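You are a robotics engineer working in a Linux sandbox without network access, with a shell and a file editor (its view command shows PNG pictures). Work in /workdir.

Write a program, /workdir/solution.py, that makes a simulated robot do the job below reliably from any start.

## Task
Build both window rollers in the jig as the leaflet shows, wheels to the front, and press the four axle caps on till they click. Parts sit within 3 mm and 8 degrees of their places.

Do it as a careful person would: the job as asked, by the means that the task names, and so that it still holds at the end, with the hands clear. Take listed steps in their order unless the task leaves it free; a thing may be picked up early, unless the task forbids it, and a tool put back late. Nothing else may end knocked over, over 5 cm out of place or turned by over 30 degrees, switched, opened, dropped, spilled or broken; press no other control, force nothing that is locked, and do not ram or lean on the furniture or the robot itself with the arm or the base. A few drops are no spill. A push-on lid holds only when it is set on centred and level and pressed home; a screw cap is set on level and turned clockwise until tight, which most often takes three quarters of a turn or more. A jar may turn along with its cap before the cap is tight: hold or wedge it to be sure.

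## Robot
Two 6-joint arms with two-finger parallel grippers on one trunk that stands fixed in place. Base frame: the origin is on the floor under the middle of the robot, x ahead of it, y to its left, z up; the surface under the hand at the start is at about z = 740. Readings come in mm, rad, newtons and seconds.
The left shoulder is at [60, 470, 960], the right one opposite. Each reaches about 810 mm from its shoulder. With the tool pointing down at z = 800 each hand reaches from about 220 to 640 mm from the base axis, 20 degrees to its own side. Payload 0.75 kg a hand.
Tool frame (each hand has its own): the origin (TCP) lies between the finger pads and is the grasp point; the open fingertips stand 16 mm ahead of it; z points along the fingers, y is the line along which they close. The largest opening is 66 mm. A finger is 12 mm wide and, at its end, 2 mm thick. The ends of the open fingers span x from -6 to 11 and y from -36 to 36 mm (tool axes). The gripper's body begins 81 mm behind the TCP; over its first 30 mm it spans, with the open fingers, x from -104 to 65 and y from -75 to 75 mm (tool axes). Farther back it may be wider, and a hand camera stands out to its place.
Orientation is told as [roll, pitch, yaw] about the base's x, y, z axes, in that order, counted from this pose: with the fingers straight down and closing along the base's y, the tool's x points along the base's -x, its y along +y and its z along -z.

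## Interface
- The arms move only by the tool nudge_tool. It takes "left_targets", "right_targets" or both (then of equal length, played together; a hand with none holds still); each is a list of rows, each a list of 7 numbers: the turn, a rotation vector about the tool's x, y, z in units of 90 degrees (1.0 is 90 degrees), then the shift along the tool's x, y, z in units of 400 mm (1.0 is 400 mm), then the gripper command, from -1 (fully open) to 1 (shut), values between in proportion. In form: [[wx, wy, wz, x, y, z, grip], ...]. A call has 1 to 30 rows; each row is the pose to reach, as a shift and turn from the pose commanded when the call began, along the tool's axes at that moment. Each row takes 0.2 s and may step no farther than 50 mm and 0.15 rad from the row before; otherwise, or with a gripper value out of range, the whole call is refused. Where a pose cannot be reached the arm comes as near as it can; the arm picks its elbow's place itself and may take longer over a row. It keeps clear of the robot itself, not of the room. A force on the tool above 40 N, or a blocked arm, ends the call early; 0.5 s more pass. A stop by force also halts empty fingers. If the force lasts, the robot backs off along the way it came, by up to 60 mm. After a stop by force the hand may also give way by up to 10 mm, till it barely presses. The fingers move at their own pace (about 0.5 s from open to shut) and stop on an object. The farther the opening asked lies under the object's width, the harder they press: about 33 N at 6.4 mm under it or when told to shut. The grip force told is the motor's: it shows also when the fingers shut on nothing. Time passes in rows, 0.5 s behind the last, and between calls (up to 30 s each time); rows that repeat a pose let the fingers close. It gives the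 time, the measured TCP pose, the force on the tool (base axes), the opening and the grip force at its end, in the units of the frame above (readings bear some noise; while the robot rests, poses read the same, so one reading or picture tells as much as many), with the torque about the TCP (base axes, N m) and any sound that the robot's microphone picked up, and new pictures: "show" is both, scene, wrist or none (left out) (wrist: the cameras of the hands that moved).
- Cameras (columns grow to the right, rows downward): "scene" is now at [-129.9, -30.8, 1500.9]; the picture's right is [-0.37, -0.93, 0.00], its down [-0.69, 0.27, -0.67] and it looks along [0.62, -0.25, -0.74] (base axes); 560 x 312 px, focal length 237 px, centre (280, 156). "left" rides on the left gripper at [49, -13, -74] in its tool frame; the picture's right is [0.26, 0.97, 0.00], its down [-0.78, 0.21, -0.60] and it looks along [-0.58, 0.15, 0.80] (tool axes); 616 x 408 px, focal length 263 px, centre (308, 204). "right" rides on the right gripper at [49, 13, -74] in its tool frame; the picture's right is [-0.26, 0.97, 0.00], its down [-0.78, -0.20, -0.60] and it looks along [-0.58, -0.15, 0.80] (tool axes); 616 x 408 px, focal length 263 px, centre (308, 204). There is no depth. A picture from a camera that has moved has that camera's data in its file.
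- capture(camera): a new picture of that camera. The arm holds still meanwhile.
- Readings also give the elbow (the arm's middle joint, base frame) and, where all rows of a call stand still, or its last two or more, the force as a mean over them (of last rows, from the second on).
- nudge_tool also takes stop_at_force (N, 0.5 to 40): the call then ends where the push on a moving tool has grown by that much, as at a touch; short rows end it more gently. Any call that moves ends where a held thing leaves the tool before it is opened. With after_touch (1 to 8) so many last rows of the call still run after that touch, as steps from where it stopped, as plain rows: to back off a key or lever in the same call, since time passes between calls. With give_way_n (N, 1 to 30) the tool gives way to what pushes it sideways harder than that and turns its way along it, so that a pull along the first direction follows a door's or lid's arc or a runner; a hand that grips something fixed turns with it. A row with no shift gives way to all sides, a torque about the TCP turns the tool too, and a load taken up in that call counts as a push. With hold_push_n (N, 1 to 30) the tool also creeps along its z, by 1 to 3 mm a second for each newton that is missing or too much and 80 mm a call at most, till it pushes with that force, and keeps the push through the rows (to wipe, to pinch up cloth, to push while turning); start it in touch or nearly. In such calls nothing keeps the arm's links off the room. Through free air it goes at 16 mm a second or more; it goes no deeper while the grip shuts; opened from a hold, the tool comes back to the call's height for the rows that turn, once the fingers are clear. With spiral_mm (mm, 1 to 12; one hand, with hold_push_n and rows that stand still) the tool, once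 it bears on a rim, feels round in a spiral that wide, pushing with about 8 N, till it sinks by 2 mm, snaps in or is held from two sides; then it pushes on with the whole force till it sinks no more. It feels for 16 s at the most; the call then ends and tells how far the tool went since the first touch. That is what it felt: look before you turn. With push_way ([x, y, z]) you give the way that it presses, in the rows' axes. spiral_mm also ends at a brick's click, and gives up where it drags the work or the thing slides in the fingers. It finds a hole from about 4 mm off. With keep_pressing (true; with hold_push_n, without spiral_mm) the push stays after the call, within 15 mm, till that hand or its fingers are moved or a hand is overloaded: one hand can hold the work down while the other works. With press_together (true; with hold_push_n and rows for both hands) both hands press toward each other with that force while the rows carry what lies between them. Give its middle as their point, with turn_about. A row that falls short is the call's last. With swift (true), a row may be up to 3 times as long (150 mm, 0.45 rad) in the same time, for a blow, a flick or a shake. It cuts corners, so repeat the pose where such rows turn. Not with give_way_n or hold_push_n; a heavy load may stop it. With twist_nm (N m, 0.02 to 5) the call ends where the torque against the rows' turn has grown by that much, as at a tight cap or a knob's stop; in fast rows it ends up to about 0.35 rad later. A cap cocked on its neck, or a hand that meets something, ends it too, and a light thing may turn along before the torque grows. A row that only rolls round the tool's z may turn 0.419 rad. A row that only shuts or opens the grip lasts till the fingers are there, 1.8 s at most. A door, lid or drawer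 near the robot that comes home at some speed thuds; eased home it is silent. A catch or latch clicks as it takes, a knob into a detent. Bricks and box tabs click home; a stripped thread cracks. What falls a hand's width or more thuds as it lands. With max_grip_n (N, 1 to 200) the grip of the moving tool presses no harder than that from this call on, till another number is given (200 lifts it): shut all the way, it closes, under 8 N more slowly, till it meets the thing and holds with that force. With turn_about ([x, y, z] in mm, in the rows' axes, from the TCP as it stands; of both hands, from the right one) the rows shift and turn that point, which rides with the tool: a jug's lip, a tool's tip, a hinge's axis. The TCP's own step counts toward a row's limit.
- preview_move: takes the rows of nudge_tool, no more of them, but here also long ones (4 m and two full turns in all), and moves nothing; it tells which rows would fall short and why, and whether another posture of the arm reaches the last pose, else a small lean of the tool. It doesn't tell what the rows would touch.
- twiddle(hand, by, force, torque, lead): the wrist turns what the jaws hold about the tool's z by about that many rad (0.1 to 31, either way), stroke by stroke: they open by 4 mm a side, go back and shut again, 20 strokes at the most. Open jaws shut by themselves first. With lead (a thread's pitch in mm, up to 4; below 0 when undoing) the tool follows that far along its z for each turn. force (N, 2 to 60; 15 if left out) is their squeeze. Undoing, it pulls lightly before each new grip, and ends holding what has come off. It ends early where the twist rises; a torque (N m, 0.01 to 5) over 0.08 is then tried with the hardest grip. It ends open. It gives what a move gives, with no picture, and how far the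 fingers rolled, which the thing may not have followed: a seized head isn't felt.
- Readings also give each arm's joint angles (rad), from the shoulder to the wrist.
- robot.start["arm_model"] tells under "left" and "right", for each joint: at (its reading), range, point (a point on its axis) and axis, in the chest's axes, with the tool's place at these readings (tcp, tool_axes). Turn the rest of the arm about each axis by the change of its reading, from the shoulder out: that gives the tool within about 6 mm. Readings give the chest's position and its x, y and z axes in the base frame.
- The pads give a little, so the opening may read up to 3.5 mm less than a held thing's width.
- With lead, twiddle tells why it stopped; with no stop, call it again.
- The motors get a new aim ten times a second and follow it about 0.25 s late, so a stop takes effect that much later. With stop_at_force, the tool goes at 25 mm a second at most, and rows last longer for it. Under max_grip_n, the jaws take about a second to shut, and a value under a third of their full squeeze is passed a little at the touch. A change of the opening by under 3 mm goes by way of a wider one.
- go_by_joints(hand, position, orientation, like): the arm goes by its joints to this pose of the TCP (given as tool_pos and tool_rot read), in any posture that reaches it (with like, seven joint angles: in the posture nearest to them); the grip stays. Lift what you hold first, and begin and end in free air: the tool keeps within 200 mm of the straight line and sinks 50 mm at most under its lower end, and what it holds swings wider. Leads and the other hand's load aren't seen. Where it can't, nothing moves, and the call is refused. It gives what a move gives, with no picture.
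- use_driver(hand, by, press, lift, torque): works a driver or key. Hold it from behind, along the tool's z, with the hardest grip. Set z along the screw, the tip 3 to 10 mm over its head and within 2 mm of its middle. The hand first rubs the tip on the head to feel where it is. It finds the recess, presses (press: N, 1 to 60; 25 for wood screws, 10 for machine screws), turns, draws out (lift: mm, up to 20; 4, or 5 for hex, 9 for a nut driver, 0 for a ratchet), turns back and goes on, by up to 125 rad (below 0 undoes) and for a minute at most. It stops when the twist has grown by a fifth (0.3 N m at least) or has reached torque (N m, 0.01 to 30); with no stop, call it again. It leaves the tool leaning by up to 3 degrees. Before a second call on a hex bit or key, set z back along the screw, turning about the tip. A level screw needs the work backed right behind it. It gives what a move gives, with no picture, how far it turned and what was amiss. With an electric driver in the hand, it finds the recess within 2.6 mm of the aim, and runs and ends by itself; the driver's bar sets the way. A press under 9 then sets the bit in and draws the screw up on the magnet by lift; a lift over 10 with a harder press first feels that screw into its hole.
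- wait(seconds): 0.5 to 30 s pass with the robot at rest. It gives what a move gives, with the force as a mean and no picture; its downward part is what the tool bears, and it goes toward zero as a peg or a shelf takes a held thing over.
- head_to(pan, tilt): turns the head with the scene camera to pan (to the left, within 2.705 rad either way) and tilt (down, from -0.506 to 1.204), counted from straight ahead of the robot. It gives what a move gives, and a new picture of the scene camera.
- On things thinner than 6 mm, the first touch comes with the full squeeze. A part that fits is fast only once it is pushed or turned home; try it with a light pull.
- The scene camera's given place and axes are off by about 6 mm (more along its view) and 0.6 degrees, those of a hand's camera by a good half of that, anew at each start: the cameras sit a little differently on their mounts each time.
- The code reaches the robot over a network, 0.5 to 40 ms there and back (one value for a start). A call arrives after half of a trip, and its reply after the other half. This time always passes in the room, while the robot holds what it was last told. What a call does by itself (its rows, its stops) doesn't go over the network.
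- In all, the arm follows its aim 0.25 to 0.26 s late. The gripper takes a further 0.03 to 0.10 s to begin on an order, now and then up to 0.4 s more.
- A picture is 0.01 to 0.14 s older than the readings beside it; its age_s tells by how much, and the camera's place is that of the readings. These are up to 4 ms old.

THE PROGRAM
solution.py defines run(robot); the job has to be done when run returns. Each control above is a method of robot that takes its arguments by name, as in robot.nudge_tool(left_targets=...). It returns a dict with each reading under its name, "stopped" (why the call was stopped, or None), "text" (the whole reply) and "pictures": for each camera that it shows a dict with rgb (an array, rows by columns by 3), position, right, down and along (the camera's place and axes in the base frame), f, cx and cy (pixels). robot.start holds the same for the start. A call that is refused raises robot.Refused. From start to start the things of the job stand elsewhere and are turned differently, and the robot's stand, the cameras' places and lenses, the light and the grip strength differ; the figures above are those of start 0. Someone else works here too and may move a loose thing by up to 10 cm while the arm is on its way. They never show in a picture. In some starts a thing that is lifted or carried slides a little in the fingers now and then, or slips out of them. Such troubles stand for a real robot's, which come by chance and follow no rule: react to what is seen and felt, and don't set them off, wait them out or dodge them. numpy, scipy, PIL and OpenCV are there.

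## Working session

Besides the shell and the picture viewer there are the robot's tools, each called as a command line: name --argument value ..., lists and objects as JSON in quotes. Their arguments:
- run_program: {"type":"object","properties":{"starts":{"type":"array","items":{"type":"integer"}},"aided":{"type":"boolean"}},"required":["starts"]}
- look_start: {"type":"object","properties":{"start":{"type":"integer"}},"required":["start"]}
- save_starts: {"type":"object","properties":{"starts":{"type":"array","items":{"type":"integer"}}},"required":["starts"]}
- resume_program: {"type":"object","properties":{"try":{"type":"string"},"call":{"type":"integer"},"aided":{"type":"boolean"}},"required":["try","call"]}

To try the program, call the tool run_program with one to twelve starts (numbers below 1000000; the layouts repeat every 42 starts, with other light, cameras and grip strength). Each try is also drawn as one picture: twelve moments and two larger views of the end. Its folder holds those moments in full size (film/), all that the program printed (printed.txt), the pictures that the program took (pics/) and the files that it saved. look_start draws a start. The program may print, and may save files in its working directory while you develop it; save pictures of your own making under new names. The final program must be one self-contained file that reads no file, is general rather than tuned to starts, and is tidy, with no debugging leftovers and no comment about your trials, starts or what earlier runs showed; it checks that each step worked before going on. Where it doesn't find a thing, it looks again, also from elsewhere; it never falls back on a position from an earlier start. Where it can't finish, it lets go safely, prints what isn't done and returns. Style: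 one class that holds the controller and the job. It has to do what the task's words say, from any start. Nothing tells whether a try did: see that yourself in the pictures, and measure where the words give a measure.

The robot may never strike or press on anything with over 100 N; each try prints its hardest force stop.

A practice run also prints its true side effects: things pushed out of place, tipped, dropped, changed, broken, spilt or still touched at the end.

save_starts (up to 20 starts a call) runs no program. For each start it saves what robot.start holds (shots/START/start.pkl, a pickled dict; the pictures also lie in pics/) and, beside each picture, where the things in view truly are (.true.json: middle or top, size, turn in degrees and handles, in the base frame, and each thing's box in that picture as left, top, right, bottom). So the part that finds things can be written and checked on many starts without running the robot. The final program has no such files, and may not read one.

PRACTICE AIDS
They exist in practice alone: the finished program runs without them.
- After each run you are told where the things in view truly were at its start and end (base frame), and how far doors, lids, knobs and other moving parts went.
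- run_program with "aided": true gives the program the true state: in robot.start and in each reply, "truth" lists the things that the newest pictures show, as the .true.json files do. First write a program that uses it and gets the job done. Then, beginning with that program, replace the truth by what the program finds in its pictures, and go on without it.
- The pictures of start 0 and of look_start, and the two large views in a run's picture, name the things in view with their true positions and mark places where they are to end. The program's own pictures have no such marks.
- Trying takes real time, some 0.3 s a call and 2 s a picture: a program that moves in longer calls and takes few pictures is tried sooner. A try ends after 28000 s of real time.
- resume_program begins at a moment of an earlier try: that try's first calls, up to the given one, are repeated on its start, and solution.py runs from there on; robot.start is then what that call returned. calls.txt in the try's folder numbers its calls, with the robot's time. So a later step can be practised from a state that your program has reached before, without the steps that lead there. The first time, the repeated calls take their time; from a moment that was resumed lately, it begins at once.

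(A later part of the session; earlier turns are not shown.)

run_program --starts '[326,327,328,329,330,331,332,333,334,335,336,338]'

```text
start 326: the program ran to its end; ended at 1426 s after 695 calls; force stops 0; side effects: none; picture: runs/025_start326/film.png
truly, at the start (base frame, mm): roller housing middle [415.0, 44.0, 753.0], turned 15.0 degrees; red spacer middle [490.0, 268.0, 745.0], turned 70.0 degrees; gold cover plate middle [601.0, -223.0, 749.0], turned 20.0 degrees; nylon wheel middle [534.0, 133.0, 745.0], turned 60.0 degrees; nylon wheel middle [590.0, 138.0, 745.0], turned -114.0 degrees; roller housing middle [411.0, -64.0, 753.0], turned -2.0 degrees; red spacer middle [491.0, -17.0, 745.0], turned -160.0 degrees; gold cover plate middle [372.0, -213.0, 749.0], turned -92.0 degrees; nylon wheel middle [382.0, 200.0, 745.0], turned 102.0 degrees; nylon wheel middle [433.0, 178.0, 745.0], turned 76.0 degrees; black axle cap middle [566.0, -152.0, 746.0], turned 104.0 degrees; black axle cap middle [470.0, -154.0, 746.0], turned 63.0 degrees; black axle cap middle [525.0, -130.0, 746.0], turned 78.0 degrees; clear filter housing middle [540.0, 354.0, 802.0], turned 90.0 degrees; swan neck spout middle [400.0, 427.0, 810.0], turned -90.0 degrees; clear filter housing middle [488.0, 439.0, 802.0], turned 90.0 degrees
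truly, at the end (base frame, mm): roller housing middle [619.0, -4.0, 769.0], turned -90.0 degrees; gold cover plate middle [618.0, -4.0, 780.0], turned -90.0 degrees; nylon wheel middle [612.0, 27.0, 765.0], turned 105.0 degrees; nylon wheel middle [611.0, -35.0, 765.0], turned 131.0 degrees; roller housing middle [550.0, -5.0, 769.0], turned -90.0 degrees; gold cover plate middle [550.0, -5.0, 780.0], turned -90.0 degrees; nylon wheel middle [543.0, -36.0, 765.0], turned -28.0 degrees; black axle cap middle [612.0, 27.0, 780.0], turned -152.0 degrees; black axle cap middle [543.0, 26.0, 780.0], turned 153.0 degrees; black axle cap middle [612.0, -35.0, 780.0], turned 34.0 degrees; black axle cap middle [543.0, -36.0, 780.0], turned -136.0 degrees; swan neck spout middle [400.0, 427.0, 810.0], turned -90.0 degrees; clear filter housing middle [488.0, 439.0, 802.0], turned 90.0 degrees; grey inlet elbow middle [413.0, 567.0, 755.0], turned -75.0 degrees; clear filter housing middle [540.0, 354.0, 802.0], turned 90.0 degrees; red flow knob middle [486.0, 549.0, 750.0], turned -90.0 degrees
That did not work: a housing is not where it was seen
That did not work: the plate slipped out
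That did not work: the plate slipped out
Both rollers are built.

start 327: the program ran to its end; ended at 994 s after 503 calls; force stops 0; side effects: none; picture: runs/025_start327/film.png
truly, at the start (base frame, mm): roller housing middle [502.0, 281.0, 753.0], turned -66.0 degrees; red spacer middle [419.0, -5.0, 745.0], turned 17.0 degrees; gold cover plate middle [577.0, -56.0, 749.0], turned 113.0 degrees; nylon wheel middle [481.0, 391.0, 745.0], turned 77.0 degrees; nylon wheel middle [338.0, 188.0, 745.0], turned 13.0 degrees; roller housing middle [345.0, 87.0, 753.0], turned 63.0 degrees; red spacer middle [448.0, -106.0, 745.0], turned -179.0 degrees; gold cover plate middle [505.0, -94.0, 749.0], turned -84.0 degrees; nylon wheel middle [418.0, 293.0, 745.0], turned 74.0 degrees; nylon wheel middle [389.0, 230.0, 745.0], turned 93.0 degrees; black axle cap middle [422.0, 72.0, 746.0], turned -75.0 degrees; black axle cap middle [372.0, -26.0, 746.0], turned 61.0 degrees; black axle cap middle [335.0, -68.0, 746.0], turned 69.0 degrees; black axle cap middle [366.0, -142.0, 746.0], turned 105.0 degrees; clear filter housing middle [490.0, 454.0, 802.0], turned 90.0 degrees; clear filter housing middle [438.0, 539.0, 802.0], turned 90.0 degrees
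truly, at the end (base frame, mm): roller housing middle [501.0, 95.0, 769.0], turned -90.0 degrees; gold cover plate middle [569.0, 95.0, 780.0], turned -90.0 degrees; nylon wheel middle [494.0, 126.0, 765.0], turned -29.0 degrees; nylon wheel middle [494.0, 64.0, 765.0], turned -121.0 degrees; roller housing middle [569.0, 95.0, 769.0], turned -90.0 degrees; gold cover plate middle [502.0, 95.0, 780.0], turned -90.0 degrees; nylon wheel middle [561.0, 65.0, 765.0], turned -58.0 degrees; black axle cap middle [494.0, 126.0, 780.0], turned -60.0 degrees; black axle cap middle [494.0, 64.0, 780.0], turned 76.0 degrees; black axle cap middle [562.0, 64.0, 780.0], turned 135.0 degrees; swan neck spout middle [350.0, 527.0, 810.0], turned -90.0 degrees; clear filter housing middle [438.0, 539.0, 802.0], turned 90.0 degrees; clear filter housing middle [490.0, 454.0, 802.0], turned 90.0 degrees; clear filter housing middle [565.0, 522.0, 802.0], turned 90.0 degrees; grey inlet elbow middle [363.0, 667.0, 755.0], turned -75.0 degrees; red flow knob middle [436.0, 649.0, 750.0], turned -90.0 degrees
truly, parts that move: light switch rocker turns from -7 (shut) to 7 (open) degrees: 7 at the start, 7 to 7 on the way, 7 at the end
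That did not work: a spacer is not where it was seen
Both rollers are built.

start 328: the program ran to its end; ended at 1095 s after 578 calls; force stops 0; side effects: none; picture: runs/025_start328/film.png
truly, at the start (base frame, mm): roller housing middle [485.0, 297.0, 753.0], turned -85.0 degrees; red spacer middle [588.0, 387.0, 745.0], turned 174.0 degrees; gold cover plate middle [478.0, -114.0, 749.0], turned -87.0 degrees; nylon wheel middle [554.0, 307.0, 745.0], turned 96.0 degrees; nylon wheel middle [385.0, 193.0, 745.0], turned 105.0 degrees; roller housing middle [382.0, 439.0, 753.0], turned 163.0 degrees; red spacer middle [335.0, 105.0, 745.0], turned -136.0 degrees; gold cover plate middle [315.0, -50.0, 749.0], turned 99.0 degrees; nylon wheel middle [361.0, 338.0, 745.0], turned 34.0 degrees; nylon wheel middle [406.0, 253.0, 745.0], turned 91.0 degrees; black axle cap middle [380.0, 64.0, 746.0], turned 45.0 degrees; black axle cap middle [426.0, -48.0, 746.0], turned 126.0 degrees; black axle cap middle [403.0, 8.0, 746.0], turned 84.0 degrees; black axle cap middle [337.0, -136.0, 746.0], turned 59.0 degrees; clear filter housing middle [490.0, 454.0, 802.0], turned 90.0 degrees; clear filter housing middle [438.0, 539.0, 802.0], turned 90.0 degrees
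truly, at the end (base frame, mm): roller housing middle [501.0, 96.0, 769.0], turned -90.0 degrees; red spacer middle [566.0, 95.0, 765.0], turned 90.0 degrees; gold cover plate middle [569.0, 95.0, 780.0], turned -90.0 degrees; nylon wheel middle [494.0, 127.0, 765.0], turned 65.0 degrees; roller housing middle [569.0, 95.0, 769.0], turned -90.0 degrees; gold cover plate middle [501.0, 95.0, 780.0], turned -90.0 degrees; nylon wheel middle [562.0, 126.0, 765.0], turned -102.0 degrees; nylon wheel middle [494.0, 65.0, 765.0], turned -41.0 degrees; black axle cap middle [494.0, 65.0, 780.0], turned -59.0 degrees; black axle cap middle [562.0, 64.0, 780.0], turned 142.0 degrees; black axle cap middle [562.0, 126.0, 780.0], turned 100.0 degrees; black axle cap middle [494.0, 127.0, 780.0], turned 152.0 degrees; swan neck spout middle [350.0, 527.0, 810.0], turned -90.0 degrees; clear filter housing middle [438.0, 539.0, 802.0], turned 90.0 degrees; clear filter housing middle [490.0, 454.0, 802.0], turned 90.0 degrees; clear filter housing middle [565.0, 522.0, 802.0], turned 90.0 degrees
truly, parts that move: light switch rocker turns from -7 (shut) to 7 (open) degrees: 7 at the start, 7 to 7 on the way, 7 at the end
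That did not work: the left arm was stopped: stopped in row 15 (left hand): the held thing left the tool; the commanded pose is now the measured one
That did not work: the spacer is not in the fingers
That did not work: a spacer is not where it was seen
That did not work: the left arm cannot reach
That did not work: the right arm was stopped: stopped in row 7 (right hand): the held thing left the tool; the commanded pose is now the measured one
Both rollers are built.

start 329: the program ran to its end; ended at 903 s after 468 calls; force stops 0; side effects: none; picture: runs/025_start329/film.png
truly, at the start (base frame, mm): roller housing middle [328.0, 114.0, 753.0], turned 77.0 degrees; red spacer middle [462.0, 214.0, 745.0], turned -86.0 degrees; gold cover plate middle [502.0, -131.0, 749.0], turned 74.0 degrees; nylon wheel middle [485.0, 274.0, 745.0], turned 106.0 degrees; roller housing middle [396.0, 101.0, 753.0], turned -100.0 degrees; red spacer middle [597.0, 197.0, 745.0], turned 153.0 degrees; gold cover plate middle [346.0, -32.0, 749.0], turned -69.0 degrees; nylon wheel middle [357.0, 263.0, 745.0], turned -37.0 degrees; nylon wheel middle [435.0, 269.0, 745.0], turned 94.0 degrees; black axle cap middle [420.0, -81.0, 746.0], turned 77.0 degrees; black axle cap middle [418.0, -177.0, 746.0], turned 112.0 degrees; black axle cap middle [428.0, 13.0, 746.0], turned 110.0 degrees; black axle cap middle [434.0, -114.0, 746.0], turned 107.0 degrees; clear filter housing middle [490.0, 404.0, 802.0], turned 90.0 degrees; clear filter housing middle [438.0, 489.0, 802.0], turned 90.0 degrees; swan neck spout middle [350.0, 477.0, 810.0], turned -90.0 degrees
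truly, at the end (base frame, mm): roller housing middle [569.0, 45.0, 769.0], turned -90.0 degrees; gold cover plate middle [568.0, 45.0, 780.0], turned -90.0 degrees; nylon wheel middle [562.0, 14.0, 765.0], turned 18.0 degrees; nylon wheel middle [493.0, 76.0, 765.0], turned -43.0 degrees; roller housing middle [501.0, 45.0, 769.0], turned -90.0 degrees; gold cover plate middle [501.0, 44.0, 780.0], turned -90.0 degrees; nylon wheel middle [562.0, 76.0, 765.0], turned 174.0 degrees; nylon wheel middle [494.0, 14.0, 765.0], turned -55.0 degrees; black axle cap middle [562.0, 76.0, 780.0], turned 94.0 degrees; black axle cap middle [494.0, 76.0, 780.0], turned -177.0 degrees; swan neck spout middle [350.0, 477.0, 810.0], turned -90.0 degrees; clear filter housing middle [438.0, 489.0, 802.0], turned 90.0 degrees; clear filter housing middle [490.0, 404.0, 802.0], turned 90.0 degrees; grey inlet elbow middle [363.0, 617.0, 755.0], turned -75.0 degrees; clear filter housing middle [565.0, 472.0, 802.0], turned 90.0 degrees; red flow knob middle [436.0, 599.0, 750.0], turned -90.0 degrees
truly, parts that move: light switch rocker turns from -7 (shut) to 7 (open) degrees: 7 at the start, 7 to 7 on the way, 7 at the end
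Both rollers are built.

start 330: the program ran to its end; ended at 897 s after 457 calls; force stops 0; side effects: none; picture: runs/025_start330/film.png
truly, at the start (base frame, mm): roller housing middle [591.0, 328.0, 753.0], turned 18.0 degrees; red spacer middle [376.0, 212.0, 745.0], turned 103.0 degrees; gold cover plate middle [391.0, -232.0, 749.0], turned 177.0 degrees; nylon wheel middle [390.0, 331.0, 745.0], turned 90.0 degrees; nylon wheel middle [492.0, 222.0, 745.0], turned 20.0 degrees; roller housing middle [329.0, 138.0, 753.0], turned 149.0 degrees; red spacer middle [284.0, 21.0, 745.0], turned -130.0 degrees; gold cover plate middle [524.0, -152.0, 749.0], turned -80.0 degrees; nylon wheel middle [331.0, 278.0, 745.0], turned 90.0 degrees; nylon wheel middle [284.0, 222.0, 745.0], turned 69.0 degrees; black axle cap middle [357.0, -101.0, 746.0], turned 169.0 degrees; black axle cap middle [392.0, -130.0, 746.0], turned -63.0 degrees; black axle cap middle [443.0, -159.0, 746.0], turned 53.0 degrees; black axle cap middle [338.0, -156.0, 746.0], turned -93.0 degrees; clear filter housing middle [440.0, 405.0, 802.0], turned 90.0 degrees; clear filter housing middle [388.0, 490.0, 802.0], turned 90.0 degrees
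truly, at the end (base frame, mm): roller housing middle [518.0, 45.0, 769.0], turned -90.0 degrees; gold cover plate middle [451.0, 46.0, 780.0], turned -90.0 degrees; nylon wheel middle [444.0, 77.0, 765.0], turned -1.0 degrees; nylon wheel middle [511.0, 76.0, 765.0], turned -86.0 degrees; red spacer middle [515.0, 46.0, 765.0], turned 90.0 degrees; gold cover plate middle [518.0, 46.0, 780.0], turned -90.0 degrees; nylon wheel middle [512.0, 14.0, 765.0], turned -71.0 degrees; nylon wheel middle [443.0, 15.0, 765.0], turned -141.0 degrees; black axle cap middle [444.0, 15.0, 780.0], turned 169.0 degrees; black axle cap middle [511.0, 14.0, 780.0], turned 71.0 degrees; black axle cap middle [511.0, 76.0, 780.0], turned 142.0 degrees; black axle cap middle [444.0, 77.0, 780.0], turned 56.0 degrees; clear filter housing middle [388.0, 490.0, 802.0], turned 90.0 degrees; swan neck spout middle [300.0, 477.0, 810.0], turned -90.0 degrees; clear filter housing middle [440.0, 405.0, 802.0], turned 90.0 degrees; clear filter housing middle [515.0, 473.0, 802.0], turned 90.0 degrees
truly, parts that move: light switch rocker turns from -7 (shut) to 7 (open) degrees: 7 at the start, 7 to 7 on the way, 7 at the end
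That did not work: a wheel is not where it was seen
Both rollers are built.

start 331: the program ran to its end; ended at 1016 s after 502 calls; force stops 0; side effects: none; picture: runs/025_start331/film.png
truly, at the start (base frame, mm): roller housing middle [622.0, 159.0, 753.0], turned -78.0 degrees; red spacer middle [424.0, 2.0, 745.0], turned 175.0 degrees; gold cover plate middle [609.0, -235.0, 749.0], turned -82.0 degrees; nylon wheel middle [481.0, 185.0, 745.0], turned 101.0 degrees; nylon wheel middle [487.0, 127.0, 745.0], turned -172.0 degrees; roller housing middle [544.0, 188.0, 753.0], turned 99.0 degrees; red spacer middle [430.0, -154.0, 745.0], turned 6.0 degrees; gold cover plate middle [429.0, -62.0, 749.0], turned -156.0 degrees; nylon wheel middle [409.0, 213.0, 745.0], turned 177.0 degrees; nylon wheel middle [409.0, 120.0, 745.0], turned 109.0 degrees; black axle cap middle [546.0, -225.0, 746.0], turned 82.0 degrees; black axle cap middle [512.0, -306.0, 746.0], turned 98.0 degrees; black axle cap middle [505.0, -193.0, 746.0], turned 10.0 degrees; black axle cap middle [401.0, -283.0, 746.0], turned 104.0 degrees; clear filter housing middle [540.0, 304.0, 802.0], turned 90.0 degrees; swan neck spout middle [400.0, 377.0, 810.0], turned -90.0 degrees
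truly, at the end (base frame, mm): roller housing middle [551.0, -55.0, 769.0], turned -90.0 degrees; red spacer middle [615.0, -55.0, 765.0], turned 90.0 degrees; gold cover plate middle [550.0, -55.0, 780.0], turned -90.0 degrees; nylon wheel middle [544.0, -86.0, 765.0], turned -156.0 degrees; nylon wheel middle [611.0, -23.0, 765.0], turned -68.0 degrees; roller housing middle [618.0, -54.0, 769.0], turned -90.0 degrees; red spacer middle [547.0, -55.0, 765.0], turned 90.0 degrees; gold cover plate middle [618.0, -54.0, 780.0], turned -90.0 degrees; nylon wheel middle [544.0, -24.0, 765.0], turned 56.0 degrees; swan neck spout middle [400.0, 377.0, 810.0], turned -90.0 degrees; clear filter housing middle [488.0, 389.0, 802.0], turned 90.0 degrees; grey inlet elbow middle [413.0, 517.0, 755.0], turned -75.0 degrees; red flow knob middle [486.0, 499.0, 750.0], turned -90.0 degrees; orange sealing ring middle [411.0, 630.0, 743.0], turned 90.0 degrees; clear filter housing middle [540.0, 304.0, 802.0], turned 90.0 degrees; clear filter housing middle [615.0, 372.0, 802.0], turned 90.0 degrees
Both rollers are built.

start 332: the program ran to its end; ended at 877 s after 453 calls; force stops 0; side effects: none; picture: runs/025_start332/film.png
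truly, at the start (base frame, mm): roller housing middle [521.0, 191.0, 753.0], turned 104.0 degrees; red spacer middle [312.0, -162.0, 745.0], turned -78.0 degrees; gold cover plate middle [547.0, -298.0, 749.0], turned -80.0 degrees; nylon wheel middle [397.0, 186.0, 745.0], turned 95.0 degrees; nylon wheel middle [273.0, -53.0, 745.0], turned 86.0 degrees; roller housing middle [487.0, 53.0, 753.0], turned -133.0 degrees; red spacer middle [324.0, -207.0, 745.0], turned 88.0 degrees; gold cover plate middle [462.0, -326.0, 749.0], turned -82.0 degrees; nylon wheel middle [408.0, 79.0, 745.0], turned 89.0 degrees; nylon wheel middle [329.0, 37.0, 745.0], turned 169.0 degrees; black axle cap middle [369.0, -171.0, 746.0], turned 55.0 degrees; black axle cap middle [403.0, -267.0, 746.0], turned -45.0 degrees; black axle cap middle [413.0, -324.0, 746.0], turned 101.0 degrees; black axle cap middle [398.0, -361.0, 746.0], turned 67.0 degrees; roller leaflet middle [660.0, -95.0, 883.0], turned -90.0 degrees; clear filter housing middle [440.0, 254.0, 802.0], turned 90.0 degrees
truly, at the end (base frame, mm): roller housing middle [519.0, -105.0, 769.0], turned -90.0 degrees; red spacer middle [515.0, -105.0, 765.0], turned -90.0 degrees; gold cover plate middle [518.0, -105.0, 780.0], turned -90.0 degrees; nylon wheel middle [444.0, -74.0, 765.0], turned -54.0 degrees; nylon wheel middle [444.0, -136.0, 765.0], turned 56.0 degrees; roller housing middle [451.0, -105.0, 769.0], turned -90.0 degrees; gold cover plate middle [451.0, -105.0, 780.0], turned -90.0 degrees; nylon wheel middle [512.0, -136.0, 765.0], turned 63.0 degrees; nylon wheel middle [512.0, -74.0, 765.0], turned 155.0 degrees; black axle cap middle [512.0, -136.0, 780.0], turned 90.0 degrees; clear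 filter housing middle [388.0, 339.0, 802.0], turned 90.0 degrees; grey inlet elbow middle [313.0, 467.0, 755.0], turned -75.0 degrees; swan neck spout middle [300.0, 327.0, 810.0], turned -90.0 degrees; red flow knob middle [386.0, 449.0, 750.0], turned -90.0 degrees; orange sealing ring middle [311.0, 580.0, 743.0], turned 90.0 degrees; water filter base middle [495.0, 510.0, 767.0], turned -90.0 degrees
Both rollers are built.

start 333: the program ran to its end; ended at 1015 s after 522 calls; force stops 0; side effects: none; picture: runs/025_start333/film.png
truly, at the start (base frame, mm): roller housing middle [528.0, 243.0, 753.0], turned -141.0 degrees; red spacer middle [399.0, 20.0, 745.0], turned 130.0 degrees; gold cover plate middle [509.0, -161.0, 749.0], turned -62.0 degrees; nylon wheel middle [434.0, 317.0, 745.0], turned 99.0 degrees; nylon wheel middle [423.0, 263.0, 745.0], turned 91.0 degrees; roller housing middle [396.0, 124.0, 753.0], turned 59.0 degrees; red spacer middle [350.0, 21.0, 745.0], turned 154.0 degrees; gold cover plate middle [408.0, -35.0, 749.0], turned -3.0 degrees; nylon wheel middle [356.0, 319.0, 745.0], turned 91.0 degrees; nylon wheel middle [362.0, 235.0, 745.0], turned 99.0 degrees; black axle cap middle [435.0, -84.0, 746.0], turned 65.0 degrees; black axle cap middle [392.0, -108.0, 746.0], turned 102.0 degrees; black axle cap middle [323.0, -50.0, 746.0], turned -114.0 degrees; black axle cap middle [351.0, -204.0, 746.0], turned 88.0 degrees; clear filter housing middle [490.0, 404.0, 802.0], turned 90.0 degrees; swan neck spout middle [350.0, 477.0, 810.0], turned -90.0 degrees
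truly, at the end (base frame, mm): gold cover plate middle [568.0, 44.0, 780.0], turned -90.0 degrees; nylon wheel middle [494.0, 77.0, 765.0], turned -150.0 degrees; roller housing middle [569.0, 45.0, 769.0], turned -90.0 degrees; red spacer middle [565.0, 45.0, 765.0], turned 90.0 degrees; gold cover plate middle [502.0, 45.0, 780.0], turned -90.0 degrees; nylon wheel middle [495.0, 15.0, 765.0], turned -150.0 degrees; nylon wheel middle [562.0, 76.0, 765.0], turned -111.0 degrees; black axle cap middle [562.0, 76.0, 780.0], turned 79.0 degrees; black axle cap middle [494.0, 15.0, 780.0], turned 84.0 degrees; black axle cap middle [494.0, 77.0, 780.0], turned -100.0 degrees; swan neck spout middle [350.0, 477.0, 810.0], turned -90.0 degrees; clear filter housing middle [438.0, 489.0, 802.0], turned 90.0 degrees; clear filter housing middle [490.0, 404.0, 802.0], turned 90.0 degrees; grey inlet elbow middle [363.0, 617.0, 755.0], turned -75.0 degrees; clear filter housing middle [565.0, 472.0, 802.0], turned 90.0 degrees; red flow knob middle [436.0, 599.0, 750.0], turned -90.0 degrees
That did not work: the spacer is not in the fingers
That did not work: a spacer is not where it was seen
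Both rollers are built.

start 334: the program ran to its end; ended at 893 s after 463 calls; force stops 0; side effects: none; picture: runs/025_start334/film.png
truly, at the start (base frame, mm): roller housing middle [520.0, 226.0, 753.0], turned -88.0 degrees; red spacer middle [262.0, 123.0, 745.0], turned -85.0 degrees; gold cover plate middle [522.0, -139.0, 749.0], turned -88.0 degrees; nylon wheel middle [439.0, 302.0, 745.0], turned 78.0 degrees; nylon wheel middle [352.0, 157.0, 745.0], turned -71.0 degrees; roller housing middle [447.0, 213.0, 753.0], turned -119.0 degrees; red spacer middle [288.0, -43.0, 745.0], turned 143.0 degrees; gold cover plate middle [442.0, -121.0, 749.0], turned -60.0 degrees; nylon wheel middle [296.0, 257.0, 745.0], turned 87.0 degrees; nylon wheel middle [357.0, 286.0, 745.0], turned -35.0 degrees; black axle cap middle [331.0, -33.0, 746.0], turned 68.0 degrees; black axle cap middle [348.0, -106.0, 746.0], turned 80.0 degrees; black axle cap middle [368.0, -13.0, 746.0], turned 59.0 degrees; black axle cap middle [293.0, -190.0, 746.0], turned 179.0 degrees; clear filter housing middle [440.0, 404.0, 802.0], turned 90.0 degrees; clear filter housing middle [388.0, 489.0, 802.0], turned 90.0 degrees
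truly, at the end (base frame, mm): gold cover plate middle [518.0, 46.0, 780.0], turned -90.0 degrees; nylon wheel middle [444.0, 76.0, 765.0], turned -68.0 degrees; nylon wheel middle [444.0, 14.0, 765.0], turned 139.0 degrees; roller housing middle [451.0, 45.0, 769.0], turned -90.0 degrees; gold cover plate middle [450.0, 45.0, 780.0], turned -90.0 degrees; nylon wheel middle [512.0, 77.0, 765.0], turned -47.0 degrees; nylon wheel middle [512.0, 15.0, 765.0], turned 175.0 degrees; black axle cap middle [444.0, 14.0, 780.0], turned 86.0 degrees; black axle cap middle [512.0, 15.0, 780.0], turned 96.0 degrees; black axle cap middle [512.0, 77.0, 780.0], turned 75.0 degrees; black axle cap middle [444.0, 76.0, 780.0], turned -31.0 degrees; clear filter housing middle [388.0, 489.0, 802.0], turned 90.0 degrees; swan neck spout middle [300.0, 477.0, 810.0], turned -90.0 degrees; clear filter housing middle [440.0, 404.0, 802.0], turned 90.0 degrees; clear filter housing middle [515.0, 472.0, 802.0], turned 90.0 degrees; grey inlet elbow middle [313.0, 617.0, 755.0], turned -75.0 degrees
truly, parts that move: light switch rocker turns from -7 (shut) to 7 (open) degrees: 7 at the start, 7 to 7 on the way, 7 at the end
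Both rollers are built.

start 335: the program ran to its end; ended at 927 s after 483 calls; force stops 0; side effects: none; picture: runs/025_start335/film.png
truly, at the start (base frame, mm): roller housing middle [572.0, 258.0, 753.0], turned -99.0 degrees; gold cover plate middle [531.0, -145.0, 749.0], turned -177.0 degrees; nylon wheel middle [446.0, 306.0, 745.0], turned 73.0 degrees; nylon wheel middle [331.0, 129.0, 745.0], turned -14.0 degrees; roller housing middle [498.0, 239.0, 753.0], turned -91.0 degrees; red spacer middle [421.0, 155.0, 745.0], turned 175.0 degrees; gold cover plate middle [368.0, 13.0, 749.0], turned 101.0 degrees; nylon wheel middle [406.0, 248.0, 745.0], turned 106.0 degrees; nylon wheel middle [342.0, 240.0, 745.0], turned 109.0 degrees; black axle cap middle [433.0, -95.0, 746.0], turned 105.0 degrees; black axle cap middle [439.0, -157.0, 746.0], turned 98.0 degrees; black axle cap middle [325.0, -99.0, 746.0], turned 92.0 degrees; black axle cap middle [344.0, -179.0, 746.0], turned 16.0 degrees; clear filter housing middle [490.0, 404.0, 802.0], turned 90.0 degrees; clear filter housing middle [438.0, 489.0, 802.0], turned 90.0 degrees; swan neck spout middle [350.0, 477.0, 810.0], turned -90.0 degrees
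truly, at the end (base frame, mm): roller housing middle [501.0, 46.0, 769.0], turned -90.0 degrees; gold cover plate middle [568.0, 45.0, 780.0], turned -89.0 degrees; nylon wheel middle [562.0, 14.0, 765.0], turned -90.0 degrees; nylon wheel middle [562.0, 76.0, 765.0], turned -149.0 degrees; roller housing middle [569.0, 46.0, 769.0], turned -90.0 degrees; gold cover plate middle [501.0, 46.0, 780.0], turned -90.0 degrees; nylon wheel middle [493.0, 15.0, 765.0], turned -43.0 degrees; black axle cap middle [562.0, 77.0, 780.0], turned 119.0 degrees; black axle cap middle [494.0, 77.0, 780.0], turned 106.0 degrees; swan neck spout middle [350.0, 477.0, 810.0], turned -90.0 degrees; clear filter housing middle [438.0, 489.0, 802.0], turned 90.0 degrees; clear filter housing middle [490.0, 404.0, 802.0], turned 90.0 degrees; grey inlet elbow middle [363.0, 617.0, 755.0], turned -75.0 degrees; clear filter housing middle [565.0, 472.0, 802.0], turned 90.0 degrees; orange sealing ring middle [361.0, 730.0, 743.0], turned 90.0 degrees; water filter base middle [545.0, 660.0, 767.0], turned -90.0 degrees
truly, parts that move: light switch rocker turns from -7 (shut) to 7 (open) degrees: 7 at the start, 7 to 7 on the way, 7 at the end
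That did not work: the spacer is not in the fingers
That did not work: a spacer is not where it was seen
Both rollers are built.

start 336: the program ran to its end; ended at 1070 s after 540 calls; force stops 0; side effects: none; picture: runs/025_start336/film.png
truly, at the start (base frame, mm): roller housing middle [560.0, 159.0, 753.0], turned -117.0 degrees; red spacer middle [480.0, 243.0, 745.0], turned -6.0 degrees; gold cover plate middle [599.0, -188.0, 749.0], turned 179.0 degrees; nylon wheel middle [475.0, 175.0, 745.0], turned 117.0 degrees; nylon wheel middle [462.0, 102.0, 745.0], turned 110.0 degrees; roller housing middle [416.0, -158.0, 753.0], turned -168.0 degrees; red spacer middle [457.0, -83.0, 745.0], turned 147.0 degrees; gold cover plate middle [537.0, -284.0, 749.0], turned 76.0 degrees; nylon wheel middle [398.0, 170.0, 745.0], turned 69.0 degrees; nylon wheel middle [402.0, -26.0, 745.0], turned 38.0 degrees; black axle cap middle [451.0, -223.0, 746.0], turned 100.0 degrees; black axle cap middle [453.0, -262.0, 746.0], turned 66.0 degrees; black axle cap middle [482.0, -217.0, 746.0], turned 78.0 degrees; black axle cap middle [398.0, -213.0, 746.0], turned -55.0 degrees; clear filter housing middle [540.0, 304.0, 802.0], turned 90.0 degrees; swan neck spout middle [400.0, 377.0, 810.0], turned -90.0 degrees
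truly, at the end (base frame, mm): roller housing middle [619.0, -55.0, 769.0], turned -90.0 degrees; red spacer middle [615.0, -55.0, 765.0], turned 90.0 degrees; gold cover plate middle [618.0, -56.0, 780.0], turned -90.0 degrees; nylon wheel middle [612.0, -24.0, 765.0], turned 92.0 degrees; roller housing middle [551.0, -55.0, 769.0], turned -90.0 degrees; red spacer middle [547.0, -55.0, 765.0], turned 90.0 degrees; gold cover plate middle [550.0, -55.0, 780.0], turned -91.0 degrees; nylon wheel middle [543.0, -24.0, 765.0], turned 169.0 degrees; nylon wheel middle [543.0, -86.0, 765.0], turned 38.0 degrees; black axle cap middle [612.0, -24.0, 780.0], turned 166.0 degrees; swan neck spout middle [400.0, 377.0, 810.0], turned -90.0 degrees; clear filter housing middle [488.0, 389.0, 802.0], turned 90.0 degrees; grey inlet elbow middle [413.0, 517.0, 755.0], turned -75.0 degrees; red flow knob middle [486.0, 499.0, 750.0], turned -90.0 degrees; orange sealing ring middle [411.0, 630.0, 743.0], turned 90.0 degrees; clear filter housing middle [540.0, 304.0, 802.0], turned 90.0 degrees
That did not work: a housing is not where it was seen
That did not work: a cap is not where it was seen
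Both rollers are built.

start 338: the program ran to its end; ended at 1489 s after 750 calls; force stops 0; side effects: none; picture: runs/025_start338/film.png
truly, at the start (base frame, mm): roller housing middle [438.0, 23.0, 753.0], turned 161.0 degrees; red spacer middle [382.0, -111.0, 745.0], turned -147.0 degrees; gold cover plate middle [422.0, -50.0, 749.0], turned 169.0 degrees; nylon wheel middle [538.0, 257.0, 745.0], turned 71.0 degrees; nylon wheel middle [474.0, 122.0, 745.0], turned -147.0 degrees; roller housing middle [570.0, 167.0, 753.0], turned -118.0 degrees; red spacer middle [420.0, 116.0, 745.0], turned 59.0 degrees; gold cover plate middle [601.0, -183.0, 749.0], turned -147.0 degrees; nylon wheel middle [485.0, 184.0, 745.0], turned 91.0 degrees; nylon wheel middle [417.0, 208.0, 745.0], turned 20.0 degrees; black axle cap middle [522.0, -168.0, 746.0], turned -6.0 degrees; black axle cap middle [448.0, -121.0, 746.0], turned 156.0 degrees; black axle cap middle [466.0, -168.0, 746.0], turned 122.0 degrees; black axle cap middle [385.0, -191.0, 746.0], turned 66.0 degrees; clear filter housing middle [540.0, 354.0, 802.0], turned 90.0 degrees; swan neck spout middle [400.0, 427.0, 810.0], turned -90.0 degrees
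truly, at the end (base frame, mm): gold cover plate middle [618.0, -4.0, 780.0], turned -90.0 degrees; nylon wheel middle [611.0, -35.0, 765.0], turned -66.0 degrees; nylon wheel middle [612.0, 27.0, 765.0], turned 118.0 degrees; roller housing middle [551.0, -5.0, 769.0], turned -90.0 degrees; gold cover plate middle [550.0, -5.0, 780.0], turned -90.0 degrees; nylon wheel middle [544.0, -36.0, 765.0], turned 2.0 degrees; nylon wheel middle [544.0, 26.0, 765.0], turned -132.0 degrees; black axle cap middle [612.0, 27.0, 780.0], turned 98.0 degrees; black axle cap middle [612.0, -35.0, 780.0], turned 82.0 degrees; black axle cap middle [544.0, 26.0, 780.0], turned -135.0 degrees; black axle cap middle [544.0, -36.0, 780.0], turned -146.0 degrees; swan neck spout middle [400.0, 427.0, 810.0], turned -90.0 degrees; clear filter housing middle [488.0, 439.0, 802.0], turned 90.0 degrees; grey inlet elbow middle [413.0, 567.0, 755.0], turned -75.0 degrees; clear filter housing middle [540.0, 354.0, 802.0], turned 90.0 degrees; red flow knob middle [486.0, 549.0, 750.0], turned -90.0 degrees
That did not work: a housing is not where it was seen
That did not work: the spacer is not in the fingers
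That did not work: a spacer is not where it was seen
That did not work: the right arm was stopped: stopped in row 7 (right hand): the held thing left the tool; the commanded pose is now the measured one
That did not work: the plate slipped out
Both rollers are built.
```

```bash
cd /workdir && cp -r src tmp/src_025 && wc -l src/* && cat build.sh && cat src/kin.py src/shapes.py
```

```text
  127 src/find.py
  850 src/job.py
  133 src/kin.py
  149 src/plan.py
  116 src/shapes.py
  204 src/vision.py
 1579 total
#!/bin/bash
cd /workdir
if [ "$1" = final ]; then cat src/kin.py src/shapes.py src/vision.py src/find.py src/plan.py src/job.py > solution.py
else cat src/kin.py src/shapes.py src/vision.py src/find.py src/plan.py src/job.py dev/hooks.py $@ dev/logw.py > solution.py; fi
python3 -m py_compile solution.py && wc -l solution.py
import re
from types import SimpleNamespace

import numpy as np
import cv2
from scipy.spatial.transform import Rotation

TABLE = 740.0
HANDS = ('left', 'right')
SHOULDER = {'left': np.array([60.0, 470.0, 960.0]), 'right': np.array([60.0, -470.0, 960.0])}
SENSE = {'left': np.array([-1, 1, 1, -1, 1, -1]), 'right': np.ones(6)}
UPPER, BEND, FORE, HAND = np.hypot(59.55, 300.0), np.arctan2(59.55, 300.0), 300.0, 199.75
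DOWN, UP = np.diag([-1.0, 1.0, -1.0]), np.array([0.0, 0.0, 1.0])


def about(axis, angle):
    angle = np.asarray(angle, float)
    i, j = (axis + 1) % 3, (axis + 2) % 3
    rot = np.zeros(angle.shape + (3, 3))
    rot[..., axis, axis] = 1
    rot[..., i, i] = rot[..., j, j] = np.cos(angle)
    rot[..., j, i] = np.sin(angle)
    rot[..., i, j] = -np.sin(angle)
    return rot


def frame(rot, pos):
    rot, pos = np.asarray(rot, float), np.asarray(pos, float)
    out = np.zeros(np.broadcast_shapes(rot.shape[:-2], pos.shape[:-1]) + (4, 4))
    out[..., :3, :3], out[..., :3, 3], out[..., 3, 3] = rot, pos, 1
    return out


def turn(vector):
    return cv2.Rodrigues(np.asarray(vector, float))[0]


def turn_of(rot):
    return Rotation.from_matrix(rot).as_rotvec()


def apply(pose, points):
    return points @ np.swapaxes(pose[..., :3, :3], -1, -2) + pose[..., None, :3, 3]


def shifted(pose, twist):
    """The pose moved and turned about its own origin, along the axes it is given in."""
    return frame(turn(twist[3:]) @ pose[..., :3, :3], pose[..., :3, 3] + twist[:3])


def twist_between(pose, goal):
    return np.r_[goal[:3, 3] - pose[:3, 3], turn_of(goal[:3, :3] @ pose[:3, :3].T)]


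def raised(pose, height):
    return frame(pose[..., :3, :3], pose[..., :3, 3] + np.multiply.outer(height, UP))


def flat(x, y, z, yaw=0.0):
    return frame(about(2, yaw), np.stack(np.broadcast_arrays(x, y, z), -1))


def lever(arm):
    """What a shift and turn at one point come to at another point, that far away."""
    return np.block([[np.eye(3), np.cross(arm, np.eye(3))], [np.zeros((3, 3)), np.eye(3)]])


def yaw_of(pose):
    return np.arctan2(pose[1, 0] - pose[0, 1], pose[0, 0] + pose[1, 1])


def forward(hand, q):
    """Tool pose and, for each joint, a point on its axis and the axis."""
    q = np.moveaxis(q, -1, 0)
    yaw = about(2, q[0])
    arm = yaw @ about(1, q[1] + q[2])
    rolled = arm @ about(2, q[3])
    rot = rolled @ about(1, q[4]) @ about(2, q[5])
    elbow = SHOULDER[hand] + UPPER * (yaw @ about(1, q[1] + BEND))[..., 2]
    wrist = elbow + FORE * arm[..., 2]
    points = np.stack(np.broadcast_arrays(SHOULDER[hand], SHOULDER[hand], elbow, wrist, wrist, wrist), -2)
    axes = np.stack([yaw[..., 2], yaw[..., 1], yaw[..., 1], arm[..., 2], rolled[..., 1], rot[..., 2]], -2)
    return frame(rot, wrist + HAND * rot[..., 2]), points, axes


def jacobian(hand, q, point):
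    """How each joint shifts and turns a point that rides with the tool."""
    _, points, axes = forward(hand, q)
    return np.vstack([np.cross(axes, point - points).T, axes.T])


def inverse(hand, pose):
    """Joint angles (elbow up, wrist bent forward) of one or many poses; NaN where too far."""
    wrist = pose[..., :3, 3] - HAND * pose[..., :3, 2] - SHOULDER[hand]
    cosine = ((wrist ** 2).sum(-1) - UPPER ** 2 - FORE ** 2) / (2 * UPPER * FORE)
    fold = np.arccos(np.where(np.abs(cosine) <= 1, cosine, np.nan))
    yaw = np.arctan2(wrist[..., 1], wrist[..., 0])
    pitch = (np.arctan2(np.hypot(wrist[..., 0], wrist[..., 1]), wrist[..., 2])
             - np.arctan2(FORE * np.sin(fold), UPPER + FORE * np.cos(fold)))
    rest = np.swapaxes(about(2, yaw) @ about(1, pitch + fold), -1, -2) @ pose[..., :3, :3]
    return np.stack([yaw, pitch - BEND, fold + BEND, np.arctan2(rest[..., 1, 2], rest[..., 0, 2]),
                     np.arccos(np.clip(rest[..., 2, 2], -1, 1)),
                     np.arctan2(rest[..., 2, 1], -rest[..., 2, 0])], -1)


def leaning(azimuth, lean):
    """Tool axes with the fingers leaning toward the azimuth and the camera on their upper side."""
    return about(2, azimuth) @ about(1, -np.asarray(lean)) @ np.diag([1.0, -1.0, -1.0])


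def read_pose(reply, hand):
    return frame(Rotation.from_euler('xyz', reply[hand + '_tool_rot']).as_matrix() @ DOWN, reply[hand + '_tool_pos'])


def read_joints(reply, hand):
    """The coarse joint readings, sharpened by the reading of the tool's pose."""
    q = np.delete(reply[hand + '_joint angles'], 2) * SENSE[hand]
    pose, grain = forward(hand, q)[0], np.repeat([0.08, 0.0004], 3)
    slopes = jacobian(hand, q, pose[:3, 3]) / grain[:, None]
    gap = twist_between(pose, read_pose(reply, hand)) / grain
    return q + np.linalg.solve(slopes.T @ slopes + np.eye(6) / 0.0006 ** 2, slopes.T @ gap)


def friction_lag(hand, q):
    """How far each joint rests from its aim after it has turned forward, and after it has turned back."""
    tool, points, axes = forward(hand, q)
    shoulder, elbow, wrist = points[..., 1, :], points[..., 2, :], points[..., 3, :]
    weights = [(7.8, (shoulder + elbow) / 2), (7.4, (elbow + wrist) / 2), (8.3, 0.55 * wrist + 0.45 * tool[..., :3, 3])]
    load = [sum(weight * (np.cross(UP, middle - points[..., joint, :]) * axes[..., joint, :]).sum(-1)
                for weight, middle in weights[joint - 1:]) / 1000 for joint in (1, 2, 3)]
    load = np.stack([0 * load[0], *load, 0 * load[0], 0 * load[0]], -1)
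    return ((load * [0, 0.85, 0, 9, 0, 0] + [-1.9, -0.65, 1, -2.7, -3.4, -4.2]) / 1000,
            (load * [0, 4.26, 5.04, 9, 0, 0] + [1.9, 2.77, -2.8, 2.7, 4.1, 4.2]) / 1000)


def new_shape():
    return SimpleNamespace(boxes=[], posts=[], lines=[], rings=[], tubes=[])


def add_box(shape, x, y, z, edges='tbv'):
    """A box with those of its top, bottom and vertical edges that show in pictures."""
    x, y = sorted(x), sorted(y)
    shape.boxes.append(list(zip(x, y, z)))
    corners = [(x[0], y[0]), (x[1], y[0]), (x[1], y[1]), (x[0], y[1])]
    for a, b in zip(corners, corners[1:] + corners[:1]):
        ends = {'t': ((*a, z[1]), (*b, z[1])), 'b': ((*a, z[0]), (*b, z[0])), 'v': ((*a, z[0]), (*a, z[1]))}
        shape.lines += [ends[edge] for edge in edges]


def add_post(shape, x, y, radius, z, edges='tv'):
    shape.posts.append((x, y, radius, *z))
    shape.rings += [(x, y, radius, z[edge == 't']) for edge in edges if edge in 'tb']
    if 'v' in edges:
        shape.tubes.append((x, y, radius, *z))


def jig_shape():
    shape, top = new_shape(), 16.0
    add_box(shape, (-66.6, 66.6), (-84, 84), (0, top), 'tv')
    for row in (-34, 34):
        for side in (-1, 1):
            shape.rings += [(np.sign(row) * 57.8, side * 75.8, 3.7, top + 0.6)] * 4  # The screws stand out most.
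            add_box(shape, (row + side * 16.8, row + side * 21.5), (-50, 50), (top, top + 3.8), '')
            add_box(shape, (row - 15, row + 15), (side * 57.7, side * 64.5), (top, top + 7.8), 't')
            shape.lines += [((row + side * x, -50, top + z), (row + side * x, 50, top + z))
                            for x, z in ((15.5, 0), (16.8, 3.8), (21.5, 3.8), (21.5, 0))]
            shape.lines += [((row - 15, side * y, top), (row + 15, side * y, top)) for y in (56.5, 64.5)]
    return sampled(shape)


def housing_shape():
    shape, floor, top = new_shape(), 4.5, 14.7
    add_box(shape, (-48, 48), (-15, 15), (0, floor), '')
    add_box(shape, (-48, 48), (10.5, 15), (0, top), '')
    shape.lines += [((-x, y, z), (x, y, z)) for x, y, z in (
        (56, -15, 0), (56, 15, 0), (48, -15, floor), (48, 10.5, floor), (48, 10.5, top), (48, 15, top))]
    for side in (-1, 1):
        add_box(shape, (side * 48, side * 56), (-15, 15), (0, top), 'tv')
        shape.lines += [((side * x, -15, z), (side * x, 15, z)) for x, z in ((56, 0), (48, floor))]
        for x, y, radius, tip, height in ((31, -7, 3, 2, 26), (6.5, -3.2, 1.95, 1.15, 12.9)):
            add_post(shape, side * x, y, radius, (floor, height - 1.1), 'v')
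            add_post(shape, side * x, y, tip, (height - 1.1, height), 't')
    return sampled(shape)


def wheel_shape():
    shape = new_shape()
    add_post(shape, 0, 0, 14.95, (0, 9.3), 'tb')
    shape.rings += [(0, 0, 6.8, 9.3), (0, 0, 3.3, 9.3)]
    return sampled(shape)


def spacer_shape():
    shape = new_shape()
    add_box(shape, (-12.5, 12.5), (-10.47, 10.47), (0, 9.4))
    shape.rings += [(x, 0, 2.3, 9.4) for x in (-6.5, 6.5)]
    return sampled(shape)


def plate_shape():
    shape = new_shape()
    add_box(shape, (-56, 56), (-15, 15), (0, 2.5), 't')
    add_box(shape, (-11.9, 11.9), (2.45, 5.6), (2.5, 17.6))
    add_box(shape, (-55.6, 55.6), (-14.6, 14.6), (0, 1), 'b')  # This and the lower rings show only from below.
    shape.rings += [(x, -7, 3.4, z) for x in (-31, 31) for z in (0, 2.5)]
    return sampled(shape)


def cap_shape():
    shape = new_shape()
    add_post(shape, 0, 0, 6.85, (0, 9.9), 'tbv')
    add_post(shape, 0, 0, 5, (9.9, 12.1), 't')
    shape.rings.append((0, 0, 3.2, 0))
    return sampled(shape)


def finger_shape(width):
    """The edges by which both fingers stand out in their own camera, in tool axes."""
    shape = new_shape()
    for side in (-1, 1):
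        tip = np.array([[8.42, 2.0, 16.2], [-1.33, 0, 16.2], [8.42, 0, 16.2]]) + [0, width / 2, 0]
        lines = [(tip[0], tip[0] + [6.97, 14.55, -34]), (tip[1], tip[1] + [-14.83, 4.03, -42]), (tip[1], tip[2])]
        shape.lines += list(np.array(lines) * [1, side, 1])
    return sampled(shape)


def sampled(shape):
    """Adds points along the shape's edges, a millimetre apart, with their directions and strand numbers."""
    points, tangents = [], []
    for a, b in np.array(shape.lines, float):
        length = np.linalg.norm(b - a)
        count = max(1, int(length))
        points.append(a + np.outer((np.arange(count) + 0.5) / count, b - a))
        tangents.append(np.tile((b - a) / length, (count, 1)))
    for x, y, radius, z in shape.rings:
        angle = np.linspace(0, 2 * np.pi, int(2 * np.pi * radius), endpoint=False)
        points.append(np.c_[x + radius * np.cos(angle), y + radius * np.sin(angle), 0 * angle + z])
        tangents.append(np.c_[-np.sin(angle), np.cos(angle), 0 * angle])
    shape.strands = np.repeat(np.arange(len(points)), [len(strand) for strand in points])
    shape.points, shape.tangents = np.vstack(points), np.vstack(tangents)
    shape.boxes = np.array(shape.boxes, float).reshape(-1, 2, 3)
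    shape.radius = np.hypot(*shape.points[:, :2].T).max()
    shape.height = shape.points[:, 2].max()
    shape.middle = (0.5 * shape.points[:, 2].mean() + 0.2 * shape.height) * UP
    return shape


SHAPES = {'jig': jig_shape(), 'housing': housing_shape(), 'wheel': wheel_shape(), 'spacer': spacer_shape(),
          'plate': plate_shape(), 'cap': cap_shape()}
```

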